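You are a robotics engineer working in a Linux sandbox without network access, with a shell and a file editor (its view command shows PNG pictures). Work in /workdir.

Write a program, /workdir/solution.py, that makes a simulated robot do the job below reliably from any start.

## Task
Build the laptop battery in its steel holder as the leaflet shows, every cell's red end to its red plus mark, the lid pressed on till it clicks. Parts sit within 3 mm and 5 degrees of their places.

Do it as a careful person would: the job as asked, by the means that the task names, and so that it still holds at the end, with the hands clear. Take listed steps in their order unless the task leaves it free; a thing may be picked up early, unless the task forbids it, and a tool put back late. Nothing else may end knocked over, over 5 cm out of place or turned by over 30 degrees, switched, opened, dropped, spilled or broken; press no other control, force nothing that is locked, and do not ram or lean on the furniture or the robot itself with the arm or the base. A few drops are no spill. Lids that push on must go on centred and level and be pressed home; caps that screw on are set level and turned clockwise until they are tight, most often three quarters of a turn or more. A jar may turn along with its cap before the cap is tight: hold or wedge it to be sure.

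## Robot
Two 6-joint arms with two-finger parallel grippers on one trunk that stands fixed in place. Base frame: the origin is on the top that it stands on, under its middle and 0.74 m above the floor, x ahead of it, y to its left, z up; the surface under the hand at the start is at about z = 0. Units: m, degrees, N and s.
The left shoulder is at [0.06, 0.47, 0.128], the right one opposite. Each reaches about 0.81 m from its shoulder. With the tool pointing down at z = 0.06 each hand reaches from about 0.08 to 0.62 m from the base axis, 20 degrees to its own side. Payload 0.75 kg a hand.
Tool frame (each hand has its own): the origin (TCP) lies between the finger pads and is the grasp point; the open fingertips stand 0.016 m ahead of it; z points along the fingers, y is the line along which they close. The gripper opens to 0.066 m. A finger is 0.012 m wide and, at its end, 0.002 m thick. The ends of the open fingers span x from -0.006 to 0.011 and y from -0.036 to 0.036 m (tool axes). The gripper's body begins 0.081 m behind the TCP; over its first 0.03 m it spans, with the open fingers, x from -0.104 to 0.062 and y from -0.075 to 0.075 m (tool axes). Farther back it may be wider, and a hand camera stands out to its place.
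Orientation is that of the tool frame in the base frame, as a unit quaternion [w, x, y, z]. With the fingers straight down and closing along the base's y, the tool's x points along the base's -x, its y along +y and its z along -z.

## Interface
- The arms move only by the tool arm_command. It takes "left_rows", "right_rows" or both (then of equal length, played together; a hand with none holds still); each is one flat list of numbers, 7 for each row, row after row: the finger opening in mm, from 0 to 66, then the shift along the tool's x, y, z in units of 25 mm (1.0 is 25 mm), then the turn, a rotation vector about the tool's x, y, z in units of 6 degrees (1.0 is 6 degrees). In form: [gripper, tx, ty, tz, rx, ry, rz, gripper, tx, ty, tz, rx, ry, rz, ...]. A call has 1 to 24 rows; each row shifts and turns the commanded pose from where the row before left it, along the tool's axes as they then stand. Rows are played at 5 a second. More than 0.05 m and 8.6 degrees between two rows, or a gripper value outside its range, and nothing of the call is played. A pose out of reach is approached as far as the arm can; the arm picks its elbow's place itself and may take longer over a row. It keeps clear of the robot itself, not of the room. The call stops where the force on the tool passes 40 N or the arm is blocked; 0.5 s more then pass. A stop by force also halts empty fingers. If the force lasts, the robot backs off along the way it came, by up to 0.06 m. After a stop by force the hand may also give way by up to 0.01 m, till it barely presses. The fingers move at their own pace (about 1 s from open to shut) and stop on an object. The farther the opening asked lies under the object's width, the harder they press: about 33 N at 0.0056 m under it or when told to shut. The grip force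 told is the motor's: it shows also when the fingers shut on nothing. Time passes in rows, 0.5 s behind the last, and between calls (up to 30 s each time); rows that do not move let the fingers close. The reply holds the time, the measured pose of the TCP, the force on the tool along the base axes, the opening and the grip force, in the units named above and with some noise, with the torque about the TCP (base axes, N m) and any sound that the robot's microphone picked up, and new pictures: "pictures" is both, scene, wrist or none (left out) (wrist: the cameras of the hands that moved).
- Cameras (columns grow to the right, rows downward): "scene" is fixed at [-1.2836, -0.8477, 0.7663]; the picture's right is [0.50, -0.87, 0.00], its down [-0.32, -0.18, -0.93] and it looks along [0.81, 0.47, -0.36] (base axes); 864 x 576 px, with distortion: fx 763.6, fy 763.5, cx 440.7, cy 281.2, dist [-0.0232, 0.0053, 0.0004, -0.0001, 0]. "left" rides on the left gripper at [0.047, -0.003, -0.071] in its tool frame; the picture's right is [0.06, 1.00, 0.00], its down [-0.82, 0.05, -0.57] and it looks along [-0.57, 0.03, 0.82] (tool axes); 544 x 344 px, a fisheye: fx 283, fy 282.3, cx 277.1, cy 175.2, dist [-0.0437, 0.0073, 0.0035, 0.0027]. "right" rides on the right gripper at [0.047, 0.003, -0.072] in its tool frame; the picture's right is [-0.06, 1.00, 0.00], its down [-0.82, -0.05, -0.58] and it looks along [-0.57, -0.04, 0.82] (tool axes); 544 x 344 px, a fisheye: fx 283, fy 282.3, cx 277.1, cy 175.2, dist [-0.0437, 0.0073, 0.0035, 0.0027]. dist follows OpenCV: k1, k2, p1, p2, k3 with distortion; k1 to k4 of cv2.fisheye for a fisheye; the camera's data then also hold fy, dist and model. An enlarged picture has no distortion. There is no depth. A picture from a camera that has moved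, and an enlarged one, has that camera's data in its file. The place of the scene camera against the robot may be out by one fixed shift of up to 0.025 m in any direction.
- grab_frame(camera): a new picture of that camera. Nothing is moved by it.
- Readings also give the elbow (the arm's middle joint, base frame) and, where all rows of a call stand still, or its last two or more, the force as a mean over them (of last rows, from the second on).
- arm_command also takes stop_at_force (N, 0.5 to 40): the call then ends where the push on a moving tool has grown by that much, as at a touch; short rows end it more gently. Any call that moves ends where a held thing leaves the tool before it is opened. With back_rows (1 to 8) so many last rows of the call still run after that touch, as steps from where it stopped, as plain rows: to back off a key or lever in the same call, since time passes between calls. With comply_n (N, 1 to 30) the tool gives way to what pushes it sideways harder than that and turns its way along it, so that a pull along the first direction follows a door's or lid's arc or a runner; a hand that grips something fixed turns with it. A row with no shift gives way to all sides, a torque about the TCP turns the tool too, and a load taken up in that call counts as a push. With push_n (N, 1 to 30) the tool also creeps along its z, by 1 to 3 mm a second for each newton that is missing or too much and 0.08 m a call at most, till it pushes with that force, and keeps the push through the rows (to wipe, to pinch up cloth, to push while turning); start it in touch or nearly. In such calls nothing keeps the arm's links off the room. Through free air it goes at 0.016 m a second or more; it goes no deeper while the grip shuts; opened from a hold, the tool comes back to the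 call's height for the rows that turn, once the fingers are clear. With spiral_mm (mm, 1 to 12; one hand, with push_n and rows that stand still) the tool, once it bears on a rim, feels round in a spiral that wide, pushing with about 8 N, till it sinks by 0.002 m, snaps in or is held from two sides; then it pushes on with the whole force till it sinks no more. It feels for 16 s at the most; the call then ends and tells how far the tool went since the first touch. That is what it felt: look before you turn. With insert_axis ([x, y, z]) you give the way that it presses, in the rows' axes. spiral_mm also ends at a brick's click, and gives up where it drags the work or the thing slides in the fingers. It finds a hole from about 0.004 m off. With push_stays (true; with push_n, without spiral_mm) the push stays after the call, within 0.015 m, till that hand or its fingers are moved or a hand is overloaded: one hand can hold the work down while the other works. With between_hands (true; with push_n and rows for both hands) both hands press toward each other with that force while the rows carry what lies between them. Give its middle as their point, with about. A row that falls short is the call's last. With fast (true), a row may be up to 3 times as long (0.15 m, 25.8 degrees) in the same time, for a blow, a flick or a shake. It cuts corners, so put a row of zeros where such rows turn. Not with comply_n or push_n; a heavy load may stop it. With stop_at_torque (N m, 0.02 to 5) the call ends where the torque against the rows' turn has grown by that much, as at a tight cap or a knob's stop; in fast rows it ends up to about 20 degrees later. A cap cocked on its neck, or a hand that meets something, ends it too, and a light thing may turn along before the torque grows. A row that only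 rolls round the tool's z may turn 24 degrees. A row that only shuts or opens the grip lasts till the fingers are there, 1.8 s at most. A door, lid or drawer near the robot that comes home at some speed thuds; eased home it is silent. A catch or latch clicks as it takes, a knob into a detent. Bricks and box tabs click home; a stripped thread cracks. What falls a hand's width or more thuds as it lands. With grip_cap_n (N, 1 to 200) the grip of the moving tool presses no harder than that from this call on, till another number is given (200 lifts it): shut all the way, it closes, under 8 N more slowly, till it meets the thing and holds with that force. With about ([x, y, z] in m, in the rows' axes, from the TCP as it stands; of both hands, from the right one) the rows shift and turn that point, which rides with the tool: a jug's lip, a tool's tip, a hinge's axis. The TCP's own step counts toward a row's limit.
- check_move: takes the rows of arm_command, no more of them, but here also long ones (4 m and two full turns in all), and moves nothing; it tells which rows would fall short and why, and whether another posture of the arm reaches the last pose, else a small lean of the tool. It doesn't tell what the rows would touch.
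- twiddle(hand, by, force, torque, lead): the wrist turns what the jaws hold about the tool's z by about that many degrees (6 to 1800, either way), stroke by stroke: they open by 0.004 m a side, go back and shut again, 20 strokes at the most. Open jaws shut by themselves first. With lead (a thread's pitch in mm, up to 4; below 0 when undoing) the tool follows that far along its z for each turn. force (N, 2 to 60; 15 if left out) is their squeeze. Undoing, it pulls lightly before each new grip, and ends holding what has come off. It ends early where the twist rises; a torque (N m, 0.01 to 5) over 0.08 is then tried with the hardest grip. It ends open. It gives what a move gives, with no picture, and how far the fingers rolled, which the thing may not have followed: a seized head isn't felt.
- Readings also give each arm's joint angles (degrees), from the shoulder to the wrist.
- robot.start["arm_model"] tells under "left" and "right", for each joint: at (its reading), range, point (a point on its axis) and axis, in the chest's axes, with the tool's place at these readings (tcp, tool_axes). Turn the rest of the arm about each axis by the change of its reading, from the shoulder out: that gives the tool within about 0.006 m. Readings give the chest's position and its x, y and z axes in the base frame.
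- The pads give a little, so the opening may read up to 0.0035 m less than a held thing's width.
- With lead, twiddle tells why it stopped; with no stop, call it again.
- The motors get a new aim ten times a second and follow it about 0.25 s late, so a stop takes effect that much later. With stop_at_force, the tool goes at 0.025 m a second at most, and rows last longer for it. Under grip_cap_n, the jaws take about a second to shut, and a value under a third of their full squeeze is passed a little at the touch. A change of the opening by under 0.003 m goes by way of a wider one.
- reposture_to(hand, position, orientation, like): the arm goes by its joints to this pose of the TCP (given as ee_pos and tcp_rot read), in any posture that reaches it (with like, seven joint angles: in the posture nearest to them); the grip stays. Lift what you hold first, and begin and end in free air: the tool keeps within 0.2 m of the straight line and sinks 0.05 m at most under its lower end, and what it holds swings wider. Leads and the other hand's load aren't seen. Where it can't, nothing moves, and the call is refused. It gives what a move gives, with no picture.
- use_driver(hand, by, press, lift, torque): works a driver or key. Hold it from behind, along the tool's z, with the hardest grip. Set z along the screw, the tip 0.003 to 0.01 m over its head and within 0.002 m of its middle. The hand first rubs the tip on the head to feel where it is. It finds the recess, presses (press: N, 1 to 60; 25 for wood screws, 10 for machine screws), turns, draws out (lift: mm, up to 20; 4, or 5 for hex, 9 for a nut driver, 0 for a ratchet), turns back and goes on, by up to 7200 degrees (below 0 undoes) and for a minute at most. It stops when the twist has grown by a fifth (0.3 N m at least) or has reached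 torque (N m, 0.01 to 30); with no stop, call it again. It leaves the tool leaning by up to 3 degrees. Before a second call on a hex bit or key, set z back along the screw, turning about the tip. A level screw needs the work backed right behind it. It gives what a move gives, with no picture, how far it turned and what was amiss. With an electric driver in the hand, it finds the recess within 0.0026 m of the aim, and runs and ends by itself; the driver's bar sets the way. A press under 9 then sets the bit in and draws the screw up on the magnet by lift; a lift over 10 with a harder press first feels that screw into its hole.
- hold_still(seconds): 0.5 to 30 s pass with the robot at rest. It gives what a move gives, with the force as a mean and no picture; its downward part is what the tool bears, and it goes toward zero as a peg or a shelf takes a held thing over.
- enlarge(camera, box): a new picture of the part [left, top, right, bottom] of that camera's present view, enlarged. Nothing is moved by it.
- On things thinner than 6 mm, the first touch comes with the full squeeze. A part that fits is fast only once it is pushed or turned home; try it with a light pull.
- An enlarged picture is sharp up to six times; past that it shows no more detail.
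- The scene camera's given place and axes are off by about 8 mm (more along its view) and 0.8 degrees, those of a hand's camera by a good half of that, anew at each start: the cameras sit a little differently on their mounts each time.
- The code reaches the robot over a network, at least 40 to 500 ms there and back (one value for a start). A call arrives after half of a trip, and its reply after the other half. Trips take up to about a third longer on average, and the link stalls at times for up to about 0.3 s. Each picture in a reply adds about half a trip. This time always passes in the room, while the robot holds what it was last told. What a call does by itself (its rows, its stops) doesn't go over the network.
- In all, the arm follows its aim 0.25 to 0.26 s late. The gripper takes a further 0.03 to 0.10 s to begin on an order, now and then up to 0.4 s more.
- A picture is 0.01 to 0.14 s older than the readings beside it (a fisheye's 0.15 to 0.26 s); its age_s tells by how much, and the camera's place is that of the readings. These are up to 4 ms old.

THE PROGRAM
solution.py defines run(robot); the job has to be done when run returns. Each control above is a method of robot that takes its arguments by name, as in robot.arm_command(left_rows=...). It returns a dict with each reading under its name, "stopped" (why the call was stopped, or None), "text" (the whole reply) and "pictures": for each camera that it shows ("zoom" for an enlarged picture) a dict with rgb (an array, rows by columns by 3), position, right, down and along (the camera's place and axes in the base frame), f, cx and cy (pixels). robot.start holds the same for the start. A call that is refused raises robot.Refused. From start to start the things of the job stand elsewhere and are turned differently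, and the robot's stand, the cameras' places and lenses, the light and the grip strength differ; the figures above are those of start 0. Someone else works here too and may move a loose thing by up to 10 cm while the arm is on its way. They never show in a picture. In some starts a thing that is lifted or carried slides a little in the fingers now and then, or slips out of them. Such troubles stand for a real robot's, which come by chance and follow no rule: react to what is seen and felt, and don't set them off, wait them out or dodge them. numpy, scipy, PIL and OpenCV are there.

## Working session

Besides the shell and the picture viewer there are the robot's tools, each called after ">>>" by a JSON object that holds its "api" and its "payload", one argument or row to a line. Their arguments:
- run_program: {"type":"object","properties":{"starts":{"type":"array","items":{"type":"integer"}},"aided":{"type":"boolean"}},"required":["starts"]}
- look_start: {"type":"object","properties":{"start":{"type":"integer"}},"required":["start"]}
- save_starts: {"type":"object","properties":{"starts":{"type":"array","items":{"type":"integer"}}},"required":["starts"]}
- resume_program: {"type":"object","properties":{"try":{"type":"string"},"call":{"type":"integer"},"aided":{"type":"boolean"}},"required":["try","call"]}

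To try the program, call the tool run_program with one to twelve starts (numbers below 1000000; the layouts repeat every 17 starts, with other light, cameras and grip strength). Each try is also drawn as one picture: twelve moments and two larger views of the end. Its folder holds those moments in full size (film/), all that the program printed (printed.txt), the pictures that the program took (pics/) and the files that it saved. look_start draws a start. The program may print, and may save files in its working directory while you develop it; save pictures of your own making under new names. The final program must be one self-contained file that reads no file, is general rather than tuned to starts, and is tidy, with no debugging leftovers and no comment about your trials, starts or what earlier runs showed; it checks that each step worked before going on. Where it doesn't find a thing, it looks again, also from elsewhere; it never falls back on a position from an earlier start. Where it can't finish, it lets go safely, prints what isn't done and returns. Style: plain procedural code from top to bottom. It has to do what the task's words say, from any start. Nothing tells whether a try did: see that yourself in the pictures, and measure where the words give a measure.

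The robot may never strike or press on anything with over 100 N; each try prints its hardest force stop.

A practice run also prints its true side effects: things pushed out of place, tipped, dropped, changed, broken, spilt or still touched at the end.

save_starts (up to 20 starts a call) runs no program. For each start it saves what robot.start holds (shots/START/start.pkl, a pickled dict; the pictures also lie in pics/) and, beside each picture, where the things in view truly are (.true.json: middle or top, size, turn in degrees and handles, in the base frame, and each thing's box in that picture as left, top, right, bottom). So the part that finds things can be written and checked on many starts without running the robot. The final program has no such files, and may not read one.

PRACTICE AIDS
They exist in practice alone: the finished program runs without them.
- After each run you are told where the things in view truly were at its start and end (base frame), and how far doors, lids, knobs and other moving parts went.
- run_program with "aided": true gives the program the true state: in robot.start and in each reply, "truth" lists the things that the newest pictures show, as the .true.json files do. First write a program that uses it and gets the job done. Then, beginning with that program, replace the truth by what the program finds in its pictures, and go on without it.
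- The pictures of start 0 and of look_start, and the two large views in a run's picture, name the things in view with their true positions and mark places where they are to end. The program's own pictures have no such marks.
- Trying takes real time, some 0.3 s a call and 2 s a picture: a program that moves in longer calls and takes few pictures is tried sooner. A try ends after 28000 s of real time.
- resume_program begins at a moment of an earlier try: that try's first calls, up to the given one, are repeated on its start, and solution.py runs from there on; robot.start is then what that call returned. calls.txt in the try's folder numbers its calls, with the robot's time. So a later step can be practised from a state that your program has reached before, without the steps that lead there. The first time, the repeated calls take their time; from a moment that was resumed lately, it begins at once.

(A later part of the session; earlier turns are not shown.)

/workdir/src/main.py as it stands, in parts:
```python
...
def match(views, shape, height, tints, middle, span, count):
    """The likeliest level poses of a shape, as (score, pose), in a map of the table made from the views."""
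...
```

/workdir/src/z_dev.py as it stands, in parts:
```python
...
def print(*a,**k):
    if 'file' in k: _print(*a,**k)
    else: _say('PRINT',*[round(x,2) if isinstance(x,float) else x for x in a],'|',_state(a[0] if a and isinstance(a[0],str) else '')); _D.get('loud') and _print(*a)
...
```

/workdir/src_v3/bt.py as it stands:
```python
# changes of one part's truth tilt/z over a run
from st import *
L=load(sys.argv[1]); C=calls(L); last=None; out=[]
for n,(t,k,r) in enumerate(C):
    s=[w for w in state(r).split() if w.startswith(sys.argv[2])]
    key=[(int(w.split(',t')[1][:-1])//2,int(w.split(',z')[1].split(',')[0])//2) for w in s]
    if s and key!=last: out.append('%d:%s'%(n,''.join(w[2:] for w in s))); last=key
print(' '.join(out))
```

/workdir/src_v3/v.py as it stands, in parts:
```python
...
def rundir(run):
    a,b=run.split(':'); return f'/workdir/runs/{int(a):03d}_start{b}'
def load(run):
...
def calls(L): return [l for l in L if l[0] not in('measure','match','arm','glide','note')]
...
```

```bash
cd /workdir/src && cat sm.py bt.py hs.py mk.py e6.py v.py; ls ../runs | tail -20; ls ../runs/026_start17
```

```text
import sys,glob,re
for d in sorted(glob.glob('/workdir/runs/%03d_*'%int(sys.argv[1])),key=lambda d:int(d.split('start')[1])):
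    L=open(d+'/dev.txt').read().split('\n'); out=[]; last=None; part=''; picks={}
    for l in L:
        m=re.match(r'(\d+) == pick (.*) (left|right)',l)
        if m: part=m[2]; picks[part]=picks.get(part,0)+1
        m=re.match(r'(\d+) PRINT (trouble|Stopped|The \w+ hand) (.*) \|',l)
        if m:
            if m[3]==last: out[-1]+='*'
            else: out.append('%s[%s]%s'%(m[1],part,m[3][:38]))
            last=m[3]
        if 'Traceback' in l: out.append('CRASH')
    def tl(tag):
        x=[l for l in L if re.match(r'\d+ '+tag,l)]
        return ''.join(re.findall(r'(?:pl|bo)\([^)]*,t(\d+)\)',x[-1]) and [t+',' for t in re.findall(r'(?:pl|bo)\([^)]*,t(\d+)\)',x[-1])]) if x else '-'
    ok=any('lid has clicked' in l for l in L)
    print(d.split('start')[1],'DONE' if ok else 'FAIL','tilts',tl('upright'),tl('before press'),tl('END'),'repicks',{k:v for k,v in picks.items() if v>1},'|','; '.join(out))
# time line of the board's true tilt from the last righting on, with events
from v import *
import re
for run in sys.argv[1:]:
    C=calls(load(run)); D=open(rundir(run)+'/dev.txt').read().split('\n'); ev={}
    for l in D:
        for pat,tag in(('PRINT board lean (\S+)','L'),('== pick lid()','picklid'),('opening \(66,\) ()','open'),('before press()','press'),('heard: snap()','SNAP'),('opening \(44,\) (....)','sq')):
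            m=re.match(r'(\d+) .*?'+pat,l)
            if m: ev[int(m[1])]=tag+m[2]
    n0=min(n for n in ev if ev[n][0]=='L'); last=None; out=[]
    for n,(t,k,r) in enumerate(C):
        if n<n0: continue
        b=[x['tilt'] for x in r.get('truth',[]) if 'board' in x['name']]
        if n in ev and (ev[n]!='open' or any(v=='picklid' and m<n for m,v in ev.items())): out.append(ev[n])
        if b and b[0]!=last: out.append('%d:t%d'%(n,b[0])); last=b[0]
    print(run,' '.join(out))
# hand in the arm's holder frame + force + truth of parts (holder frame) for calls n0..n1
from v import *
L=load(sys.argv[1]); n0,n1=map(int,sys.argv[2:4]); want=sys.argv[4].split(','); arms={}; c=-1; Hs={}
for t,k,r in L:
    if t=='arm': arms[k['side']]=k; Hs[k['side']]=k['things'].get('holder')
    elif t=='measure': Hs[side]=k['after'].get('holder',Hs.get(side))
    elif t in('glide','note','match'): pass
    else:
        c+=1
        if t!='arm_command': continue
        side='left' if 'left_rows' in k else 'right'
        if n0<=c<=n1:
            a=arms[side]; a['reply']=r; H=Hs[side]; T=r.get('truth',[]); h=[x for x in T if 'holder' in x['name']]; out=[]
            if h:
                S=pose(*1000*np.array(h[0]['centre']),h[0]['yaw'])
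                for x in T:
                    p=moved(inv(S),1000*np.array(x['centre'])); nm=[w for w in want if w in x['name']]
                    if nm and abs(p[0])<125 and abs(p[1])<48: out.append('%s(%.1f,%.1f,z%.0f,t%d)'%(nm[0][:2],p[0],p[1],1000*x['centre'][2],x['tilt']))
            print(c,'%.1f %.1f %.1f'%tuple(moved(inv(H),hand_pose(a)[:3,3])),'F %.0f %.0f %.0f'%tuple(reading(a,'contact_force')@H[:3,:3]),'g%.1f'%(1000*r[side+'_opening']),' '.join(out))
# usage: mk.py RUN CALL exp.py  -> dev solution with the state at that call embedded as ARMS, THINGS
from v import *
import base64, subprocess
L=load(sys.argv[1]); n=int(sys.argv[2]); arms={}; things={}; c=-1; job=None
for t,k,r in L:
    if t=='arm': arms[k['side']]=k
    elif t=='glide': arms[k['arm']['side']]=k['arm']; last=k['arm']['side']
    elif t=='measure': things=k['after']
    elif t=='note': job=k; last=None
    elif t!='match':
        c+=1
        if c>n: break
def plain(x):
    if isinstance(x,np.ndarray): return 'np.array(%r)'%x.tolist()
    if isinstance(x,dict): return '{'+','.join('%r:%s'%(k,plain(v)) for k,v in x.items() if k!='reply')+'}'
    if isinstance(x,list): return '['+','.join(map(plain,x))+']'
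    if isinstance(x,np.generic): return repr(x.item())
    return repr(x)
open('_state.py','w').write('\nARMS=%s\nTHINGS=%s\nJOB=%s\nLAST=%r\n'%(plain(arms),plain(things),plain(job),last)+'''
def _arms(robot):
    for a in ARMS.values(): a.update(robot=robot,reply=robot.start); _put(('arm',a,None))
    return ARMS
def _job(robot):
    built=JOB[0]['built']; _D['job']=JOB
    for a in JOB:
        if a['side']==LAST: a.update(ARMS[LAST])
        a.update(robot=robot,reply=robot.start,built=built); _put(('arm',a,None))
    return JOB
def _all(tag): _say(tag,' '.join(n[:2]+_state(n) for n in SEATS))
def _truth(arm,name):
    return [((1000*np.array(x['centre'])).round().tolist(),x['yaw'],x['tilt']) for x in arm['reply'].get('truth',[]) if name in x['name']]
''')
subprocess.run(['./build.sh','z_dev.py','_state.py']+sys.argv[3:])
def _run(robot):
    arms=_job(robot); arm=arms[0]; H=lambda:arm['things']['holder']
    def st(tag,w='lid'): _say(tag,moved(inv(H()),hand_pose(arm)[:3,3]).round(1),(reading(arm,'contact_force')@H()[:3,:3]).round(1),*[n[:2]+_state(n) for n in (w,'shell','plate 1','plate 2','board')])
    park(arm); arm=arms[1]; arm['opening']=66
    travel(arm, arm["things"]["holder"] @ facing(arm, arm["things"]["holder"]) @ pose(-67, 0, 58))
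    view=look(arm); see_holder(arm, view, 14); things=dict(arm['things'])
    measure(view,things,['holder'],(1,1,1,.3,.3,1),riders=arm['built']); a=measure(view,things,['shell'],(1,1,.01,.01,.01,.5),riders=arm['built'][1:])
    off=inv(things['holder'])@things['shell']@inv(SEATS['shell']); print('shell off',a,to_twist(off))
    arm['things']['holder']=things['holder']
    pick(arm,'lid'); bring(arm)
    for trial in range(3):
        go(arm, over_seat(arm, 22), stride=10); look_at_held(arm)
        goal=lambda h:pose(z=h)@level(H())@off@SEATS['lid']@inv(arm['grasp'])
        glide(arm,goal(8)); view=look(arm); see_held(arm,view); things=dict(arm['things']); measure(view,things,['holder'],(1,1,.5,.1,.1,.5),riders=arm['built']); st('hover')
        line_up(arm,goal(7.5),218); st('lined'); print(to_twist(inv(goal(0))@hand_pose(arm)))
        set_opening(arm,66); arm['held']=None; st('dropped')
        rise(arm,25); inspect(arm,'lid')
        if trial<2:
            g=arm['things']['lid']@GRIPS['lid']['hand']@facing(arm,H()); go(arm,pose(z=24)@g); glide(arm,g); line_up(arm,g,218); set_opening(arm,0,grip_cap_n=3); st('regrip'); set_opening(arm,0,grip_cap_n=200); arm['held']='lid'; rise(arm,15); st('up')
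    set_opening(arm,0)
    g=arm['things']['lid']@pose(z=14)@facing(arm,H()); g=level(g,g[2,3]); go(arm,pose(z=22)@g); glide(arm,g,force=3,beyond=3); st('touch')
    axis=unit(np.array([0,0,-1])-0.5*outward(arm,g[:3,3]))@(hand_pose(arm)@inv(HAND))[:3,:3]
    for n in (6,9,12,15,18,24):
        play(arm,rest(arm,12),push_n=n,insert_axis=axis.tolist()); st('push')
    ease(arm); rise(arm,25); st('up'); inspect(arm,'lid')
    g=arm['things']['lid']@GRIPS['lid']['hand']@facing(arm,H()); go(arm,pose(z=24)@g); glide(arm,g); set_opening(arm,0); slide(arm,np.array([0,0,1.]),3); st('pull'); slide(arm,np.array([0,0,1.]),3); st('pull')
import os; os.environ['OMP_NUM_THREADS']=os.environ['OPENBLAS_NUM_THREADS']='1'
from main import *
import main, pickle, sys, glob
np.set_printoptions(precision=2,suppress=True,linewidth=200)
def rundir(run):
    a,b=run.split(':'); return f'/workdir/runs/{int(a):03d}_start{b}'
def load(run):
    out=[]
    with open(rundir(run)+'/log.pkl','rb') as f:
        while True:
            try: out.append(pickle.load(f))
            except (EOFError,pickle.UnpicklingError): break
    files=sorted((os.path.basename(f) for f in glob.glob(rundir(run)+'/pics/*.png')),key=lambda f:int(f.split('_')[0]))
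    mine=[p['file'] for t,k,r in calls(out)[1:] for p in r.get('pictures',{}).values()]
    FILES[run]={}
    for cam in ('left','right','zoom','scene'):
        m=[f for f in mine if cam in f]; g=[f for f in files if cam in f]
        FILES[run].update(zip(m,g[len(g)-len(m):]))
    return out
FILES={}
def calls(L): return [l for l in L if l[0] not in('measure','match','arm','glide','note')]
def fill(run,view):
    for p in view['pictures']: p['rgb']=cv2.imread(rundir(run)+'/pics/'+FILES[run][p['file']])[...,::-1].copy()
    return view
def sheet(ims,cols,out='m1.png',scale=1):
    w=max(i.shape[1] for i in ims); rows=[]
    for k in range(0,len(ims),cols):
        g=ims[k:k+cols]; W=np.zeros((max(i.shape[0] for i in g),w*cols,3),np.uint8)
        for j,i in enumerate(g): W[:i.shape[0],j*w:j*w+i.shape[1]]=i
        rows.append(W)
    W=np.vstack(rows)
    if scale!=1: W=cv2.resize(W,None,fx=scale,fy=scale,interpolation=cv2.INTER_AREA if scale<1 else cv2.INTER_CUBIC)
    cv2.imwrite('/workdir/pics/'+out,W[...,::-1])
def bright(rgb,label):
    im=np.ascontiguousarray((255*(rgb/255)**.65).astype(np.uint8)); cv2.putText(im,label,(3,14),0,.5,(255,255,0),1,cv2.LINE_AA); return im
def overlay(im,p,view,things,names):
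    lens=inv(view['camera']); others=view['others']+[(lens@things[n],SHAPES[kind(n)]) for n in things if n not in names]
    b=outline(p,lens,[(things[n],SHAPES[kind(n)]) for n in names],others)
    if len(b['points'])<2: return
    find_edges(b,4); ok=(b['clear']>.2)&(norm(b['edges']-b['pixels'],axis=1)<1.6)
    for q,o in zip(b['pixels'],ok): cv2.circle(im,tuple(np.round(q*16).astype(int)),12,(0,255,0) if o else (255,0,255),-1,cv2.LINE_AA,4)
def images(run,ns,L=None):
    L=L or load(run); ims=[]
    for n in ns:
        for f in sorted(f for f in FILES[run] if f.startswith(f'{n:03d}_')):
            im=bright(cv2.imread(rundir(run)+'/pics/'+FILES[run][f])[...,::-1],f'{run} {n}'); done=set()
            for t,k,r in L[::-1]:
                if t=='measure':
                    for p in k['view']['pictures']:
                        if p['file']==os.path.basename(f) and not set(k['names'])<=done:
                            if not done: things=k['after']
                            fill(run,k['view']); overlay(im,p,k['view'],things,[m for m in k['names'] if m not in done and m in things]); done|=set(k['names'])
            ims.append(im)
    return ims
if __name__=='__main__':
    ims=[]
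    for a in sys.argv[1:]:
        if ':' in a: run=a; L=load(run)
        elif '-' in a: ims+=images(run,range(int(a.split('-')[0]),int(a.split('-')[1])+1),L)
        else: ims+=images(run,[int(a)],L)
    ims.sort(key=lambda i:i.shape[0]); sheet(ims,min(3,len(ims)))
018_start5
019_start13
020_start13
021_start13
022_start13
023_start13
024_start13
025_start13
026_start17
026_start18
026_start19
026_start20
026_start21
026_start22
026_start23
026_start24
026_start25
026_start26
026_start27
026_start28
calls.txt
dev.txt
film
film.png
log.pkl
pics
printed.txt
solution.py
```

```bash
cd /workdir/src && python3 sm.py 26; cat ../runs/026_start17/printed.txt | tail -30; ls ../shots | head -30; python3 - <<'E'
import json,glob
f=sorted(glob.glob('/workdir/shots/0/pics/*.true.json'))
print(f)
for x in json.load(open(f[-1])): print(x) if not isinstance(x,str) else print(x)
E
```

```text
17 DONE tilts 0,0,1, 0,0,6, 0,0,7, repicks {'cell 1': 2, 'cell 6': 2} | 296[cell 1]cell 1 is out of reach; 660[cell 6]stopped in row 7 (left hand): the held; 981[cell 6]the board does not stay upright
18 DONE tilts 0,0,3, 0,0,3, 0,0,5, repicks {'cell 5': 2} | 604[cell 5]cell 5 is out of reach
19 DONE tilts 0,0,2, 0,0,3, 0,0,5, repicks {'shell': 2, 'board': 2, 'cell 1': 2, 'cell 4': 2, 'cell 5': 2} | 65[shell]shell is not where it was seen; 275[board]board is not where it was seen; 343[cell 1]cell 1 is not where it was seen; 567[cell 4]stopped in row 1 (left hand): the held; 674[cell 5]stopped in row 24 (left hand): the hel
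20 FAIL tilts - - 0, repicks {'shell': 3} | 80[shell]stopped in row 6 (right hand): the hel; 87[shell]shell is not where it was seen; 334[plate 2]plate 2 does not go in*****
21 DONE tilts 0,0,2, 0,0,4, 0,0,6, repicks {'cell 4': 2} | 261[plate 2]plate 2 does not go in*; 922[cell 4]cell 4 is not where it was seen
22 FAIL tilts - - 0, repicks {'shell': 3, 'plate 2': 5} | 80[shell]stopped in row 11 (right hand): the he; 141[shell]stopped in row 2 (right hand): the hel; 434[plate 2]plate 2 does not go in; 435[plate 2]stopped in row 4 (right hand): the hel; 473[plate 2]plate 2 was not gripped; 492[plate 2]plate 2 is not where it was seen*; 547[plate 2]plate 2 was not gripped
23 FAIL tilts - - 0,0,7, repicks {'cell 6': 6} | 618[cell 6]cell 6 is out of reach*****
24 FAIL tilts - -  repicks {} | 203[plate 1]plate 1 does not go in*****
25 FAIL tilts - -  repicks {'shell': 6} | 59[shell]shell is not where it was seen*; 167[shell]shell was not gripped***
26 FAIL tilts - - 7,0,7, repicks {'cell 5': 6} | 627[cell 5]cell 5 is out of reach*****
27 FAIL tilts - - 0,0,1, repicks {'cell 1': 6} | 304[cell 1]stopped in row 1 (left hand): the held; 333[cell 1]cell 1 was not gripped****
28 DONE tilts 0,0,2, 5,0,7, 5,0,7, repicks {'cell 2': 4, 'cell 5': 2} | 420[cell 2]stopped in row 10 (left hand): the hel; 455[cell 2]stopped in row 5 (left hand): the held*; 749[cell 5]cell 5 is out of reach; 1224[cell 6]the board does not stay upright
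0
1
10
11
12
13
14
15
16
2
3
4
5
6
7
8
9
['/workdir/shots/0/pics/000_left.true.json', '/workdir/shots/0/pics/000_right.true.json', '/workdir/shots/0/pics/000_scene.true.json']
time_s
things
```

View /workdir/runs/026_start17/film.png

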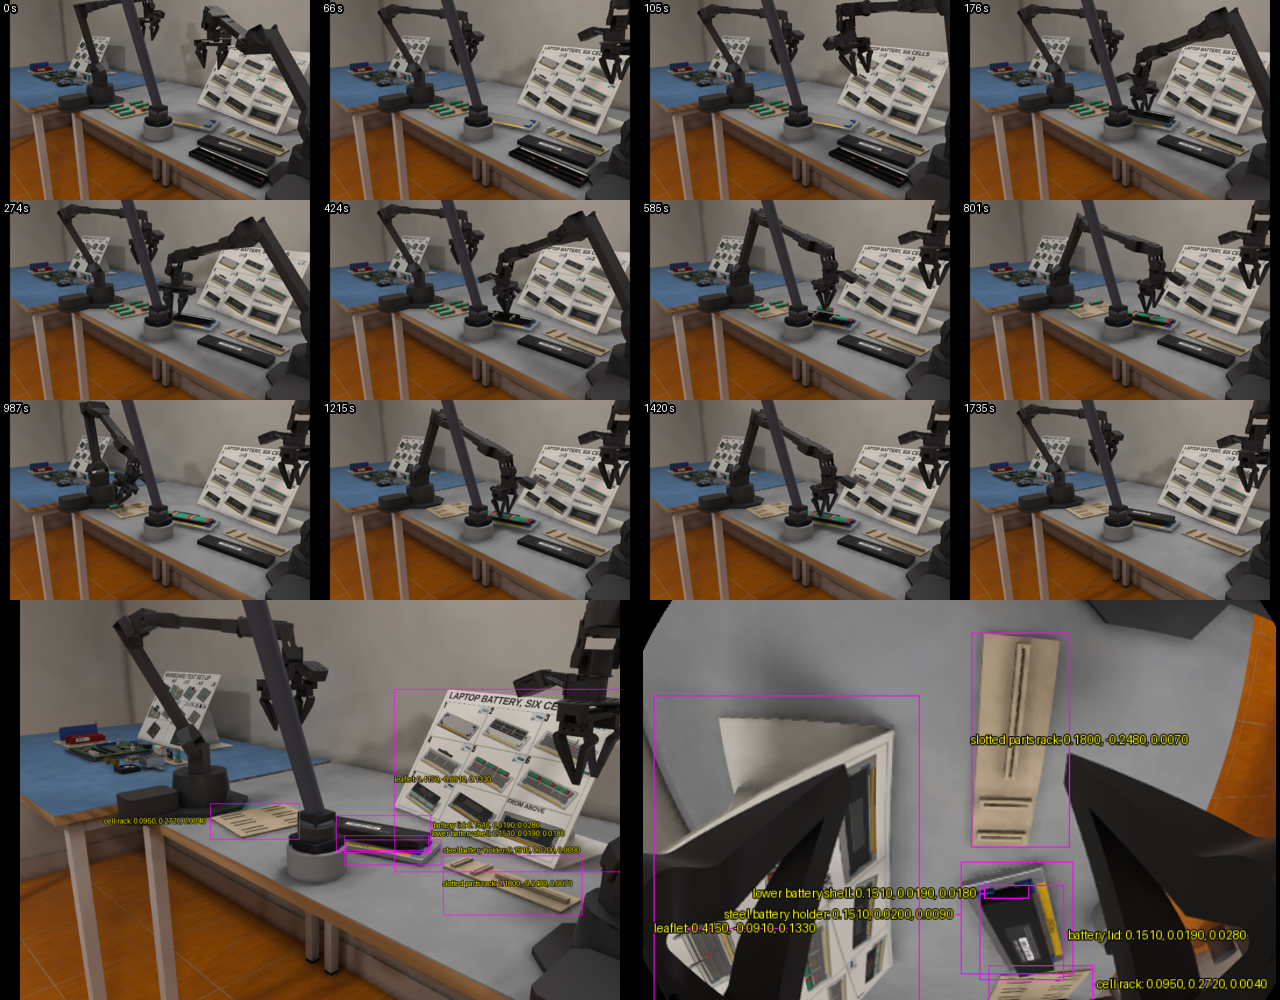

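```bash
cd /workdir/src && python3 - <<'E'
import json,glob
d=json.load(open('/workdir/shots/0/pics/000_scene.true.json'))
for x in d['things']: print({k:v for k,v in x.items() if k!='box'})
E
grep -n "END\|before press\|upright" ../runs/026_start19/dev.txt | cut -c1-400
```

```text
{'name': 'steel battery holder', 'centre': [0.151, 0.02, 0.009], 'size': [0.25, 0.096, 0.018], 'yaw': -74.0, 'tilt': 0, 'foot_top_z': [0.0, 0.018]}
{'name': 'lower battery shell', 'centre': [-0.009, -0.273, 0.006], 'size': [0.214, 0.055, 0.012], 'yaw': -90.0, 'tilt': 0, 'foot_top_z': [0.0, 0.012]}
{'name': 'contact plate', 'centre': [0.189, -0.157, 0.014], 'size': [0.004, 0.04, 0.017], 'yaw': -95.0, 'tilt': 0, 'foot_top_z': [0.005, 0.022]}
{'name': 'contact plate', 'centre': [0.186, -0.197, 0.014], 'size': [0.004, 0.04, 0.017], 'yaw': -95.0, 'tilt': 0, 'foot_top_z': [0.005, 0.022]}
{'name': 'protection board', 'centre': [0.181, -0.285, 0.013], 'size': [0.11, 0.006, 0.017], 'yaw': -95.0, 'tilt': 1, 'foot_top_z': [0.005, 0.022]}
{'name': 'lithium cell', 'centre': [0.052, 0.328, 0.014], 'size': [0.065, 0.018, 0.018], 'yaw': -8.0, 'tilt': 0, 'foot_top_z': [0.005, 0.023]}
{'name': 'lithium cell', 'centre': [0.045, 0.279, 0.014], 'size': [0.065, 0.018, 0.018], 'yaw': 172.0, 'tilt': 0, 'foot_top_z': [0.005, 0.023]}
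{'name': 'lithium cell', 'centre': [0.039, 0.229, 0.014], 'size': [0.065, 0.018, 0.018], 'yaw': -8.0, 'tilt': 0, 'foot_top_z': [0.005, 0.023]}
{'name': 'lithium cell', 'centre': [0.151, 0.315, 0.014], 'size': [0.065, 0.018, 0.018], 'yaw': -8.0, 'tilt': 0, 'foot_top_z': [0.005, 0.023]}
{'name': 'lithium cell', 'centre': [0.144, 0.265, 0.014], 'size': [0.065, 0.018, 0.018], 'yaw': -8.0, 'tilt': 0, 'foot_top_z': [0.005, 0.023]}
{'name': 'lithium cell', 'centre': [0.138, 0.216, 0.014], 'size': [0.065, 0.018, 0.018], 'yaw': 172.0, 'tilt': 0, 'foot_top_z': [0.005, 0.023]}
{'name': 'battery lid', 'centre': [0.076, -0.241, 0.007], 'size': [0.218, 0.059, 0.014], 'yaw': -86.0, 'tilt': 0, 'foot_top_z': [0.0, 0.014]}
{'name': 'slotted parts rack', 'centre': [0.182, -0.245, 0.007], 'size': [0.21, 0.06, 0.013], 'yaw': -95.0, 'tilt': 0, 'foot_top_z': [0.0, 0.013]}
{'name': 'leaflet', 'centre': [0.415, -0.091, 0.133], 'size': [0.42, 0.193, 0.265], 'yaw': -102.0, 'tilt': 0, 'foot_top_z': [0.0, 0.265]}
{'name': 'cell rack', 'centre': [0.095, 0.272, 0.004], 'size': [0.15, 0.184, 0.008], 'yaw': -98.0, 'tilt': 0, 'foot_top_z': [0.0, 0.008]}
591:924 upright sh(-1,-1,z18,t0) pl(-0,-1,z23,t0) pl(-1,-1,z23,t0) bo(-1,2,z22,t2) ce(-1,-1,z23,t12) ce(-1,-0,z23,t12) ce(1,-0,z23,t0) ce(-1,-1,z23,t10) ce(-0,-0,z23,t13) ce(-1,-1,z23,t22) li
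659:995 before press sh(-1,-1,z18,t0) pl(-0,-1,z22,t0) pl(-1,-1,z22,t0) bo(-1,2,z22,t3) ce(-1,-1,z23,t12) ce(-1,-0,z23,t11) ce(-0,-0,z23,t0) ce(-2,-1,z23,t11) ce(-0,-0,z23,t12) ce(-1,-1,z23,t24) li(0,-1,z29,t0)
669:1032 END sh(-1,-0,z18,t0) pl(-0,-1,z22,t0) pl(-1,-1,z22,t0) bo(-1,3,z22,t5) ce(-1,0,z23,t11) ce(-1,-0,z23,t11) ce(0,1,z23,t0) ce(-1,0,z23,t11) ce(-0,-0,z23,t11) ce(-0,1,z23,t24) li(-1,-0,z28,t0)
```

```bash
cd /workdir/src && python3 -W ignore bt.py 26:17 26:18 26:19 26:21 26:28 | cut -c1-1500
```

```text
26:17 L5.34 750:t7 sq45.5 L6.53 sq47.9 802:t5 803:t9 804:t7 L6.33 sq45.5 833:t4 L3.63 sq47.3 862:t5 863:t4 L4.36 sq46.1 890:t7 891:t4 L3.93 sq47.3 920:t7 L6.73 sq46.9 950:t5 L4.95 sq46.5 978:t7 979:t3 L2.86 sq46.5 1008:t7 1009:t3 L2.77 sq46.5 1038:t7 1039:t1 L0.93 picklid 1122:t2 1140:t3 1154:t4 1167:t5 open 1168:t6 press 1192:t7 SNAP 1196:t6 1200:t7
26:18 L7.75 764:t7 sq46.1 788:t3 L3.11 sq48.3 818:t2 819:t4 820:t6 L7.38 sq46.1 849:t3 L2.93 picklid open press 938:t4 SNAP 942:t5
26:19 L7.5 830:t7 sq46.9 L7.24 sq47.6 882:t5 L5.94 sq46.9 912:t7 913:t2 L2.63 picklid open 992:t3 press SNAP 1019:t4 1023:t5
26:21 L3.67 1239:t7 sq45.9 1259:t6 1260:t3 L3.44 sq47.5 1290:t7 1292:t8 1293:t7 L5.2 sq47.0 1322:t4 1323:t7 L5.49 sq46.6 L5.58 sq47.8 1383:t4 1384:t7 L5.75 sq47.0 1414:t2 L2.44 picklid 1472:t3 open 1479:t4 press SNAP 1507:t5 1512:t6
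26:28 L6.65 988:t7 sq47.3 L6.39 sq47.3 1041:t5 1042:t6 L5.6 sq47.1 1070:t7 1071:t4 1072:t7 L6.29 sq46.8 1100:t5 1101:t7 L6.48 sq48.0 1130:t5 1131:t7 L6.37 sq47.8 1160:t2 1161:t5 L4.71 sq47.6 1190:t7 1191:t2 1192:t8 1193:t7 L6.79 sq46.3 1222:t6 1223:t7 L6.27 sq47.3 1252:t5 1253:t7 L6.31 sq48.0 1282:t4 L3.37 sq47.1 1311:t7 L6.3 sq46.8 1342:t4 L3.98 sq46.5 1370:t7 1371:t2 L1.72 picklid open 1433:t7 press SNAP
```

```bash
cd /workdir/src && cat e4.py; tail -32 ../runs/022_start13/solution.py | cut -c1-260 | grep -v "^ARMS\|^THINGS\|^JOB" | tail -22; grep -v "measure\|TEXT" ../runs/022_start13/dev.txt | cut -c1-150 | tail -50
```

```text
def _run(robot):
    arms=_job(robot); arm=arms[0]; H=lambda:arm['things']['holder']
    def st(tag): _say(tag,moved(inv(H()),hand_pose(arm)[:3,3]).round(1),(reading(arm,'contact_force')@H()[:3,:3]).round(1),_state('board'),_state('shell'))
    arm['opening']=66
    for trial in range(3):
        grip = pose(0, -2, 27) @ facing(arm, H())
        travel(arm, pose(z=25) @ H() @ grip)
        see_holder(arm, look(arm,100,moved(H(),(0,22,28))), 0, (0.3, 4, 1, 0.3, 0.3, 1))
        glide(arm, H() @ grip, force=3); ease(arm); st('down')
        if trial:
            set_opening(arm, 47, grip_cap_n=4); st('sq')
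            if trial==2:
                for o in np.arange(47.5,53,.5): 
                    arm['opening']=o; play(arm,rest(arm,1)); st('o %.1f %.1f'%(o,1000*reading(arm,'opening')))
            set_opening(arm, 66, grip_cap_n=200); st('rel')
        way=-H()[:3,1]; start=H()@grip
        for k in range(22):
            inch(arm,start,way,1); st('in')
            f=reading(arm,'contact_force')@way
            if k==3: f0=f
            if k>3 and (f0-f>4 or moved(inv(H()),hand_pose(arm)[:3,3])[1]<-11): break
        look(arm,100,moved(H(),(0,22,28)))
        if trial==0:
            for k in range(16): inch(arm,start,-way,.7,0); st('out')
        else:
            go(arm,pose(*-12*way)@hand_pose(arm),stride=.55); st('out')
        arm['reply']=robot.hold_still(seconds=10); st('held')
        rise(arm,20); st('up')
    look(arm,100,moved(H(),(0,22,28)))
        see_holder(arm, look(arm,100,moved(H(),(0,22,28))), 0, (0.3, 4, 1, 0.3, 0.3, 1))
        glide(arm, H() @ grip, force=3); ease(arm); st('down')
        if trial:
            set_opening(arm, 47, grip_cap_n=4); st('sq')
            if trial==2:
                for o in np.arange(47.5,53,.5): 
                    arm['opening']=o; play(arm,rest(arm,1)); st('o %.1f %.1f'%(o,1000*reading(arm,'opening')))
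            set_opening(arm, 66, grip_cap_n=200); st('rel')
        way=-H()[:3,1]; start=H()@grip
        for k in range(22):
            inch(arm,start,way,1); st('in')
            f=reading(arm,'contact_force')@way
            if k==3: f0=f
            if k>3 and (f0-f>4 or moved(inv(H()),hand_pose(arm)[:3,3])[1]<-11): break
        look(arm,100,moved(H(),(0,22,28)))
        if trial==0:
            for k in range(16): inch(arm,start,-way,.7,0); st('out')
        else:
            go(arm,pose(*-12*way)@hand_pose(arm),stride=.55); st('out')
        arm['reply']=robot.hold_still(seconds=10); st('held')
        rise(arm,20); st('up')
    look(arm,100,moved(H(),(0,22,28)))
102 in [-0.2 -8.4 25. ] [1.2 1.  0.2] (-0,1,z22,t1) (-1,-1,z18,t0)
103 in [-0.3 -8.5 25. ] [ 1.7  1.3 -0.4] (-0,1,z22,t1) (-1,-1,z18,t0)
104 in [-0.4 -8.6 25. ] [ 2.5  1.2 -0.4] (-0,1,z22,t2) (-1,-1,z18,t0)
105 in [-1.  -8.7 25.1] [ 1.1  2.1 -0.4] (-1,1,z23,t4) (-1,-1,z18,t0)
106 in [-1.4 -8.9 25.2] [ 2.2  2.4 -0.7] (-1,1,z23,t6) (-1,-1,z18,t0)
107 in [-1.8 -9.1 25.6] [ 0.9  2.1 -0.7] (-1,1,z23,t6) (-1,-1,z18,t0)
108 in [-2.2 -9.3 26.5] [ 0.4  2.3 -1.8] (-1,1,z23,t7) (-1,-1,z18,t0)
109 in [-2.2 -9.4 26.9] [-2.4  2.1 -0.5] (-1,1,z24,t7) (-1,-1,z18,t0)
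110 in [-2.2 -9.4 27.4] [-3.   1.9 -2.5] (-1,1,z24,t8) (-1,-1,z18,t0)
111 in [-2.3 -9.6 27.6] [-3.1  2.7 -1.5] (-1,-0,z24,t8) (-1,-1,z18,t0)
112 in [-0.5 -9.9 28.9] [-3.   3.  -1.5] (-1,-0,z24,t8) (-1,-1,z18,t0)
115 out [  5.9 -10.2  33.5] [-2.4  0.6  0.9] (-1,-0,z24,t7) (-1,-1,z18,t0)
116 held [  7.  -10.1  33.6] [-2.6 -0.6 -0.4] (-0,2,z22,t5) (0,-1,z18,t0)
117 up [ 9.5 -9.  55.2] [-0.3  1.4 -1.6] (-0,2,z22,t6) (0,-1,z18,t0)
143 glide 23 steps h=-2.1 [-0.2 -0.1 -2.1  1.1 -1.5 -0. ] [-0.1  0.   0.4]
144 down [-0.3 -2.2 24.7] [0.4 0.3 1. ] (-0,2,z22,t7) (0,-1,z18,t0)
145 opening (47,) 51.2 3.5
145 sq [-0.8 -1.8 24.5] [ 1.8 -0.3  2.7] (-1,1,z23,t3) (0,-1,z18,t0)
146 o 47.5 51.2 [-0.8 -1.7 24.4] [0.4 0.6 2. ] (-1,1,z23,t3) (-1,-1,z18,t0)
147 o 48.0 51.2 [-0.8 -1.7 24.4] [0.1 0.4 3.1] (-1,1,z23,t3) (-1,-1,z18,t0)
148 o 48.5 51.2 [-0.7 -1.7 24.4] [ 0.4 -0.   1.9] (-1,1,z23,t3) (-1,-1,z18,t0)
149 o 49.0 51.2 [-0.7 -1.7 24.4] [ 0.7 -0.5  3.6] (-1,1,z23,t3) (-1,-1,z18,t0)
150 o 49.5 51.2 [-0.7 -1.7 24.4] [0.5 0.3 2.8] (-1,1,z23,t3) (-1,-1,z18,t0)
151 o 50.0 51.2 [-0.7 -1.7 24.3] [0.3 1.  3. ] (-1,1,z23,t3) (-1,-1,z18,t0)
152 o 50.5 51.2 [-0.7 -1.6 24.3] [ 0.7 -0.2  4.1] (-1,1,z23,t3) (-1,-1,z18,t0)
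153 o 51.0 51.6 [-0.9 -1.5 24.3] [ 1.1 -0.4  2.7] (-1,1,z23,t2) (-1,-1,z18,t0)
154 o 51.5 51.6 [-1.  -1.6 24.2] [ 0.6 -0.7  1.9] (-1,1,z23,t3) (-1,-1,z18,t0)
155 o 52.0 51.6 [-0.9 -1.6 24.1] [-0.4 -0.9  3. ] (-1,1,z23,t2) (-1,-1,z18,t0)
156 o 52.5 52.6 [-1.  -1.5 24.1] [-0.4 -0.3  2.9] (-1,2,z23,t2) (-1,-0,z18,t0)
157 opening (66,) 65.0 0.0
157 rel [-0.5 -6.7 24. ] [-1.8 -2.8  5.3] (-1,3,z22,t0) (-0,0,z18,t0)
158 in [-0.5 -6.7 24. ] [-1.2 -1.7  3.3] (-1,3,z22,t0) (-0,0,z18,t0)
159 in [-0.5 -6.8 24.1] [ 0.6 -2.1  1.7] (-1,3,z22,t0) (-0,0,z18,t0)
160 in [-1.9 -6.2 24.1] [ 0.3 -0.9 -0.1] (-1,3,z22,t2) (-0,0,z18,t0)
161 in [-1.3 -7.3 24.1] [-0.6 -0.8  0.2] (-0,2,z22,t2) (-0,0,z18,t0)
162 in [-2.2 -7.7 24.2] [ 0.1  1.  -0.9] (-0,2,z23,t4) (-0,0,z18,t0)
163 in [-2.7 -7.8 24.7] [-0.7  0.2 -1.5] (-1,2,z23,t6) (-0,0,z18,t0)
164 in [-1.7 -7.2 27.4] [-0.3  0.4  0.1] (-0,2,z22,t3) (-0,0,z18,t0)
165 in [-1.4 -7.3 27.6] [-1.6  0.2 -0.1] (-0,2,z22,t3) (-0,0,z18,t0)
166 in [ 0.4 -8.2 28.4] [-1.8 -0.2 -0.6] (-0,2,z23,t6) (-0,0,z18,t0)
167 in [ 0.8 -8.1 28.5] [-0.5  0.4  0.6] (-0,2,z23,t6) (-0,0,z18,t0)
168 in [ 2.2 -8.  28.7] [ 2.   0.9 -0.1] (-0,2,z23,t6) (-0,0,z18,t0)
169 in [ 2.2 -8.1 27.6] [ 1.3  1.3 -0. ] (-0,2,z23,t6) (-0,0,z18,t0)
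170 in [ 1.2 -8.4 26.4] [ 1.2  1.5 -0.4] (-0,1,z23,t6) (-0,0,z18,t0)
171 in [ 0.8 -8.6 26. ] [1.8 2.2 0.7] (-0,1,z23,t6) (-1,-1,z18,t0)
172 in [-0.4 -9.1 25.4] [3.1 2.9 1.1] (-1,1,z23,t6) (-1,-1,z18,t0)
173 in [-0.5 -9.2 25.4] [ 4.2  3.4 -0.2] (-1,1,z23,t6) (-1,-1,z18,t0)
176 out [-0.3 -9.1 27.8] [-2.4 -2.  -1. ] (-1,1,z23,t5) (-1,-1,z18,t0)
177 held [ 0.4 -8.1 28.5] [-0.7 -0.5 -1.1] (-1,1,z22,t1) (-1,-1,z18,t0)
178 up [ 2.8 -7.  53.2] [-0.6 -0.4 -1.5] (-1,2,z23,t0) (-1,-1,z18,t0)
```

```bash
cd /workdir/src && cat > bt2.py <<'E'
# board's true tilt over the whole run (call, time)
from v import *
import re
for run in sys.argv[1:]:
    C=calls(load(run)); D=open(rundir(run)+'/dev.txt').read().split('\n'); ev={}
    for l in D:
        m=re.match(r'(\d+) == pick (\w+ ?\d?)',l)
        if m: ev[int(m[1])]='['+m[2].strip().replace('cell ','c')+']'
    n0=min(n for n in ev if 'board' in ev[n]); last=None; out=[]
    n1=min([int(l.split()[0]) for l in D if 'PRINT board lean' in l]+[9999])
    for n,(t,k,r) in enumerate(C):
        if n<n0 or n>n1: continue
        b=[x['tilt'] for x in r.get('truth',[]) if 'board' in x['name']]
        if n in ev: out.append(ev[n])
        if b and b[0]!=last: out.append('%d:t%d'%(n,b[0])); last=b[0]
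    print(run,' '.join(out))
E
python3 -W ignore bt2.py 26:17 26:18 26:19 26:21 26:23 26:26 26:27 26:28
```

```text
26:17 [board] 223:t2 246:t1 247:t2 248:t1 255:t2 256:t1 [c1] [c1] 346:t2 357:t3 360:t5 361:t4 [c2] 416:t5 419:t6 426:t8 427:t7 [c3] 478:t8 484:t9 492:t7 [c4] 543:t6 546:t7 551:t8 557:t7 [c5] 613:t8 617:t9 622:t7 [c6] [c6] 726:t6 730:t7 733:t8 738:t7 741:t8 743:t7
26:18 [board] 241:t2 267:t1 268:t2 269:t1 272:t2 292:t1 299:t2 [c1] 375:t3 386:t4 387:t7 [c2] 441:t8 448:t9 454:t7 [c3] 505:t8 515:t9 518:t7 [c4] 577:t8 584:t9 585:t7 [c5] [c5] 671:t6 673:t7 676:t8 683:t9 689:t8 690:t9 691:t7 [c6] 750:t8 756:t9 757:t6 758:t7
26:19 [board] 273:t2 [board] 312:t1 314:t0 329:t1 336:t2 [c1] [c1] 392:t3 399:t4 406:t3 [c2] 459:t4 470:t6 471:t7 [c3] 525:t8 532:t9 538:t7 [c4] [c4] 626:t6 631:t7 635:t8 642:t9 643:t7 [c5] [c5] 731:t6 733:t7 735:t8 741:t9 746:t8 747:t7 [c6] 809:t8 812:t9 816:t8 819:t9 820:t7
26:21 [board] 563:t2 585:t0 586:t1 587:t4 589:t2 597:t3 598:t2 610:t1 611:t0 613:t3 [c1] 667:t4 678:t8 679:t7 [c2] 723:t6 724:t7 730:t8 736:t9 741:t7 774:t6 778:t7 809:t6 813:t7 841:t6 844:t7 [c3] 897:t8 902:t9 909:t7 [c4] [c4] 983:t8 990:t9 993:t7 [c5] 1036:t6 1044:t7 1048:t8 1054:t9 1058:t7 [c6] 1107:t6 1109:t7 1111:t6 1112:t7 1115:t8 1119:t6 1120:t7 1121:t8 1123:t7 1227:t6 1230:t7
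26:23 [board] 215:t2 238:t1 239:t2 [c1] 324:t3 334:t4 [c2] 388:t5 400:t7 [c3] 453:t8 463:t9 465:t7 [c4] 520:t8 524:t9 529:t6 530:t7 [c5] 589:t8 594:t9 598:t6 599:t7 [c6] [c6] [c6] [c6] [c6] [c6]
26:26 [board] 238:t2 262:t1 264:t2 267:t1 271:t2 273:t1 280:t2 282:t1 286:t2 287:t3 292:t2 305:t3 338:t2 [c1] 389:t3 391:t4 407:t3 [c2] 457:t4 458:t6 467:t7 472:t9 473:t7 [c3] 525:t8 532:t9 541:t8 542:t7 [c4] 593:t6 595:t7 599:t8 602:t9 604:t8 607:t9 608:t7 [c5] [c5] [c5] [c5] [c5] [c5]
26:27 [board] 216:t2 242:t1 243:t3 244:t2 271:t1 [c1] [c1] [c1] [c1] [c1] [c1]
26:28 [board] 271:t2 296:t3 298:t2 319:t1 324:t7 [c1] 373:t6 376:t7 379:t8 385:t9 390:t7 [c2] [c2] [c2] [c2] 555:t6 569:t7 [c3] 623:t8 630:t9 636:t7 [c4] 680:t6 683:t7 684:t6 688:t7 692:t8 699:t6 700:t7 724:t8 725:t7 727:t6 729:t7 [c5] [c5] 822:t6 830:t7 833:t6 838:t7 865:t6 870:t7 [c6] 931:t8 935:t9 937:t8 940:t9 941:t7 978:t6 981:t8 982:t7
```

```bash
cd /workdir/src && python3 -W ignore hs.py 26:18 926 946 shell,board,lid; echo; python3 -W ignore hs.py 26:19 1010 1027 shell,board,lid; echo;  python3 -W ignore hs.py 26:17 1120 1170 shell,board,lid | awk 'NR%4==1'; echo; python3 -W ignore hs.py 26:23 318 340 shell,board | awk 'NR%2==1'
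```

```text
926 -0.9 -0.2 53.5 F 0 0 0 g0.0 sh(0.0,0.0,z18,t0) bo(-0.7,22.4,z22,t3) li(0.0,0.0,z29,t0)
927 -1.1 -0.3 52.5 F 0 0 1 g0.0 sh(0.0,0.0,z18,t0) bo(-0.7,22.4,z22,t3) li(0.0,0.0,z29,t0)
928 -2.0 -0.6 51.0 F -1 -0 1 g0.0 sh(0.0,0.0,z18,t0) bo(-0.7,22.4,z22,t3) li(0.0,0.0,z29,t0)
929 -1.7 -0.4 49.4 F -0 1 0 g0.0 sh(0.0,0.0,z18,t0) bo(-0.7,22.4,z22,t3) li(0.0,0.0,z29,t0)
930 -1.3 -0.0 47.5 F 1 0 1 g0.0 sh(0.0,0.0,z18,t0) bo(-0.7,22.4,z22,t3) li(0.0,0.0,z29,t0)
931 -1.0 0.3 46.0 F -1 -1 1 g0.0 sh(0.0,0.0,z18,t0) bo(-0.7,22.4,z22,t3) li(0.0,0.0,z29,t0)
932 -0.1 0.6 43.6 F -1 -1 1 g0.0 sh(0.0,0.0,z18,t0) bo(-0.7,22.4,z22,t3) li(0.0,0.0,z29,t0)
933 -0.7 0.5 43.0 F -1 0 0 g0.0 sh(0.0,0.0,z18,t0) bo(-0.7,22.4,z22,t3) li(0.0,0.0,z29,t0)
934 -0.7 0.6 41.2 F -0 1 -1 g0.0 sh(0.0,0.0,z18,t0) bo(-0.7,22.4,z22,t3) li(0.0,0.0,z29,t0)
935 -1.3 0.2 40.9 F -1 0 1 g0.0 sh(0.0,0.0,z18,t0) bo(-0.7,22.4,z22,t3) li(0.0,0.0,z29,t0)
936 -0.7 0.5 37.9 F 0 1 2 g0.0 sh(0.0,0.0,z18,t0) bo(-0.7,22.4,z22,t3) li(0.0,0.0,z29,t0)
937 -0.6 0.6 36.0 F 0 2 2 g0.0 sh(0.0,0.0,z18,t0) bo(-0.7,22.4,z22,t3) li(0.0,0.0,z29,t0)
938 -1.0 0.5 35.9 F 2 0 4 g0.0 sh(0.0,0.0,z18,t0) bo(-0.7,22.4,z22,t4) li(-1.0,-0.2,z29,t0)
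939 -1.4 0.7 35.7 F 1 -1 9 g0.0 sh(-1.0,-0.2,z18,t0) bo(-0.7,22.4,z22,t4) li(-1.0,-0.2,z29,t0)
940 -1.6 0.7 35.6 F 0 -1 16 g0.0 sh(-1.0,-0.2,z18,t0) bo(-0.7,22.4,z22,t4) li(-1.0,-0.2,z29,t0)
941 -1.0 0.8 34.6 F -1 -1 21 g0.0 sh(-1.0,-0.2,z18,t0) bo(-0.7,22.4,z22,t4) li(-1.0,-0.2,z28,t0)
942 -0.7 0.9 34.6 F 0 -0 14 g0.0 sh(-1.0,-0.2,z18,t0) bo(-0.7,22.4,z22,t5) li(-1.0,-0.2,z28,t0)
943 -0.4 0.8 34.7 F 2 1 6 g0.0 sh(0.0,0.0,z18,t0) bo(0.3,22.6,z22,t5) li(0.0,0.0,z28,t0)
944 -0.3 0.8 34.7 F 3 1 2 g0.0 sh(0.0,0.0,z18,t0) bo(0.3,22.6,z22,t5) li(0.0,0.0,z28,t0)
945 -0.4 0.7 34.6 F 4 1 2 g0.0 sh(0.0,0.0,z18,t0) bo(0.3,22.6,z22,t5) li(0.0,0.0,z28,t0)
946 -0.6 0.6 34.6 F 4 1 1 g0.0 sh(0.0,0.0,z18,t0) bo(0.3,22.6,z22,t5) li(0.0,0.0,z28,t0)

1010 -1.7 0.8 43.9 F -1 0 0 g0.0 sh(-0.8,-1.1,z18,t0) bo(-1.3,21.1,z22,t3) li(0.2,-1.0,z29,t0)
1011 -1.9 0.6 42.4 F -0 -1 2 g0.0 sh(-0.8,-1.1,z18,t0) bo(-1.3,21.1,z22,t3) li(0.2,-1.0,z29,t0)
1012 -1.2 0.4 40.2 F -0 -1 -0 g0.0 sh(-0.8,-1.1,z18,t0) bo(-1.3,21.1,z22,t3) li(0.2,-1.0,z29,t0)
1013 -1.3 0.5 39.7 F -1 -0 1 g0.0 sh(-0.8,-1.1,z18,t0) bo(-1.3,21.1,z22,t3) li(0.2,-1.0,z29,t0)
1014 -0.1 0.2 37.4 F 0 -1 1 g0.0 sh(-0.8,-1.1,z18,t0) bo(-1.3,21.1,z22,t3) li(0.2,-1.0,z29,t0)
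1015 0.1 0.4 35.5 F 1 0 2 g0.0 sh(-0.8,-1.1,z18,t0) bo(-1.3,21.1,z22,t3) li(0.2,-1.0,z29,t0)
1016 -0.1 0.4 35.4 F 1 0 4 g0.0 sh(-0.8,-1.1,z18,t0) bo(-1.3,21.1,z22,t3) li(-0.8,-1.1,z29,t0)
1017 -0.8 0.3 35.8 F 0 1 10 g0.0 sh(-0.8,-1.1,z18,t0) bo(-1.3,21.1,z22,t3) li(-1.0,-0.2,z29,t0)
1018 -0.8 0.5 35.9 F -1 -1 16 g0.0 sh(-1.0,-0.2,z18,t0) bo(-1.3,21.1,z22,t3) li(-1.0,-0.2,z29,t0)
1019 -0.3 0.9 35.0 F -2 -1 23 g0.0 sh(-1.0,-0.2,z18,t0) bo(-1.3,21.1,z22,t4) li(-1.0,-0.2,z28,t0)
1020 -0.1 0.9 34.8 F 0 -1 15 g0.0 sh(-1.0,-0.2,z18,t0) bo(-1.3,21.1,z22,t4) li(-1.0,-0.2,z28,t0)
1021 0.1 0.8 34.7 F 1 1 6 g0.0 sh(0.0,-0.0,z18,t0) bo(-0.3,21.2,z22,t4) li(0.0,-0.0,z28,t0)
1022 0.0 0.7 34.7 F 5 -0 3 g0.0 sh(0.0,-0.0,z18,t0) bo(-0.3,21.2,z22,t4) li(0.0,-0.0,z28,t0)
1023 -0.1 0.7 34.7 F 2 -0 2 g0.0 sh(-1.0,-0.2,z18,t0) bo(-0.3,21.2,z22,t5) li(-1.0,-0.2,z28,t0)
1024 -0.1 0.7 34.7 F 3 0 1 g0.0 sh(-1.0,-0.2,z18,t0) bo(-1.3,21.1,z22,t5) li(-1.0,-0.2,z28,t0)
1025 -0.6 0.7 35.0 F 2 0 0 g0.0 sh(-1.0,-0.2,z18,t0) bo(-1.5,22.0,z22,t5) li(-1.0,-0.2,z28,t0)
1026 -1.2 0.7 36.4 F 2 -1 -1 g0.0 sh(-1.0,-0.2,z18,t0) bo(-1.5,22.0,z22,t5) li(-1.0,-0.2,z28,t0)
1027 -1.5 0.8 36.5 F 3 -0 -1 g0.0 sh(-1.0,-0.2,z18,t0) bo(-1.5,22.0,z22,t5) li(-1.0,-0.2,z28,t0)

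1120 2.9 -1.0 29.5 F 0 -0 1 g58.1 sh(1.0,-0.3,z18,t0) bo(0.0,21.8,z22,t1) li(2.9,-0.8,z33,t1)
1124 3.2 -1.1 29.4 F 1 -0 -0 g58.1 sh(1.0,-0.3,z18,t0) bo(0.0,21.8,z22,t2) li(2.9,-0.8,z32,t1)
1128 3.4 -1.4 29.8 F 0 -1 -1 g58.1 sh(1.0,-0.3,z18,t0) bo(0.0,21.8,z22,t2) li(2.6,-1.8,z33,t1)
1132 2.9 -1.0 30.9 F 3 -1 -1 g58.1 sh(1.0,-0.3,z18,t0) bo(0.0,21.8,z22,t2) li(2.9,-0.8,z34,t1)
1136 2.1 0.2 30.5 F -1 1 0 g58.1 sh(1.0,-0.3,z18,t0) bo(0.0,21.8,z22,t2) li(1.2,0.7,z33,t1)
1140 3.2 0.2 28.4 F -1 2 0 g58.1 sh(1.0,-0.3,z18,t0) bo(0.0,21.8,z22,t3) li(3.2,0.1,z31,t1)
1144 3.4 -1.4 29.8 F -3 1 -0 g58.1 sh(1.0,-0.3,z18,t0) bo(0.0,21.8,z22,t3) li(2.6,-1.8,z33,t1)
1148 3.6 -1.2 31.7 F -1 -0 -1 g58.1 sh(1.0,-0.3,z18,t0) bo(0.0,21.8,z22,t3) li(2.9,-0.8,z35,t1)
1152 2.9 -0.5 31.9 F -1 -1 -1 g58.1 sh(1.0,-0.3,z18,t0) bo(0.0,21.8,z22,t3) li(1.9,-0.6,z35,t1)
1156 1.3 0.5 30.7 F -2 1 0 g58.1 sh(1.0,-0.3,z18,t0) bo(0.0,21.8,z22,t4) li(1.2,0.7,z34,t1)
1160 3.3 -0.3 28.1 F -2 0 -1 g58.1 sh(1.0,-0.3,z18,t0) bo(0.0,21.8,z22,t4) li(2.9,-0.8,z31,t1)
1164 3.8 -0.9 31.0 F -2 -0 -1 g58.1 sh(1.0,-0.3,z18,t0) bo(0.0,21.8,z22,t4) li(2.9,-0.8,z34,t1)
1168 4.8 0.3 31.0 F 0 1 0 g66.1 sh(0.0,0.0,z18,t0) bo(0.0,21.8,z22,t6) li(-0.3,-1.0,z29,t0)

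318 71.3 7.1 27.0 F 0 -0 0 g16.9 sh(-1.0,0.0,z18,t0) bo(-1.2,22.1,z22,t2)
320 71.5 6.8 24.8 F 1 1 0 g16.9 sh(-1.0,0.0,z18,t0) bo(-1.2,22.1,z22,t2)
322 71.7 6.8 23.1 F 0 1 4 g16.9 sh(-1.0,0.0,z18,t0) bo(-1.2,22.1,z22,t2)
324 72.1 7.0 22.2 F -2 0 7 g16.9 sh(0.0,0.0,z18,t0) bo(-1.2,22.1,z22,t3)
327 72.3 7.0 22.3 F -1 1 3 g16.9 sh(0.0,0.0,z18,t0) bo(-1.2,22.1,z22,t3)
329 72.1 7.0 22.3 F 2 0 4 g16.9 sh(-1.0,-1.0,z18,t0) bo(-1.3,21.1,z22,t3)
331 71.8 7.0 22.2 F 5 1 7 g16.9 sh(-1.0,-1.0,z18,t0) bo(-1.3,21.1,z22,t3)
333 71.4 9.4 22.6 F -1 1 2 g21.9 sh(-1.0,-1.0,z18,t0) bo(-1.3,21.1,z22,t3)
335 29.2 4.1 59.8 F 4 1 -1 g65.9 sh(-1.0,0.0,z18,t0) bo(-1.2,22.1,z22,t4)
339 -204.7 -0.9 74.6 F 2 -1 0 g44.8 sh(-1.0,0.0,z18,t0) bo(-1.2,22.1,z22,t4)
```

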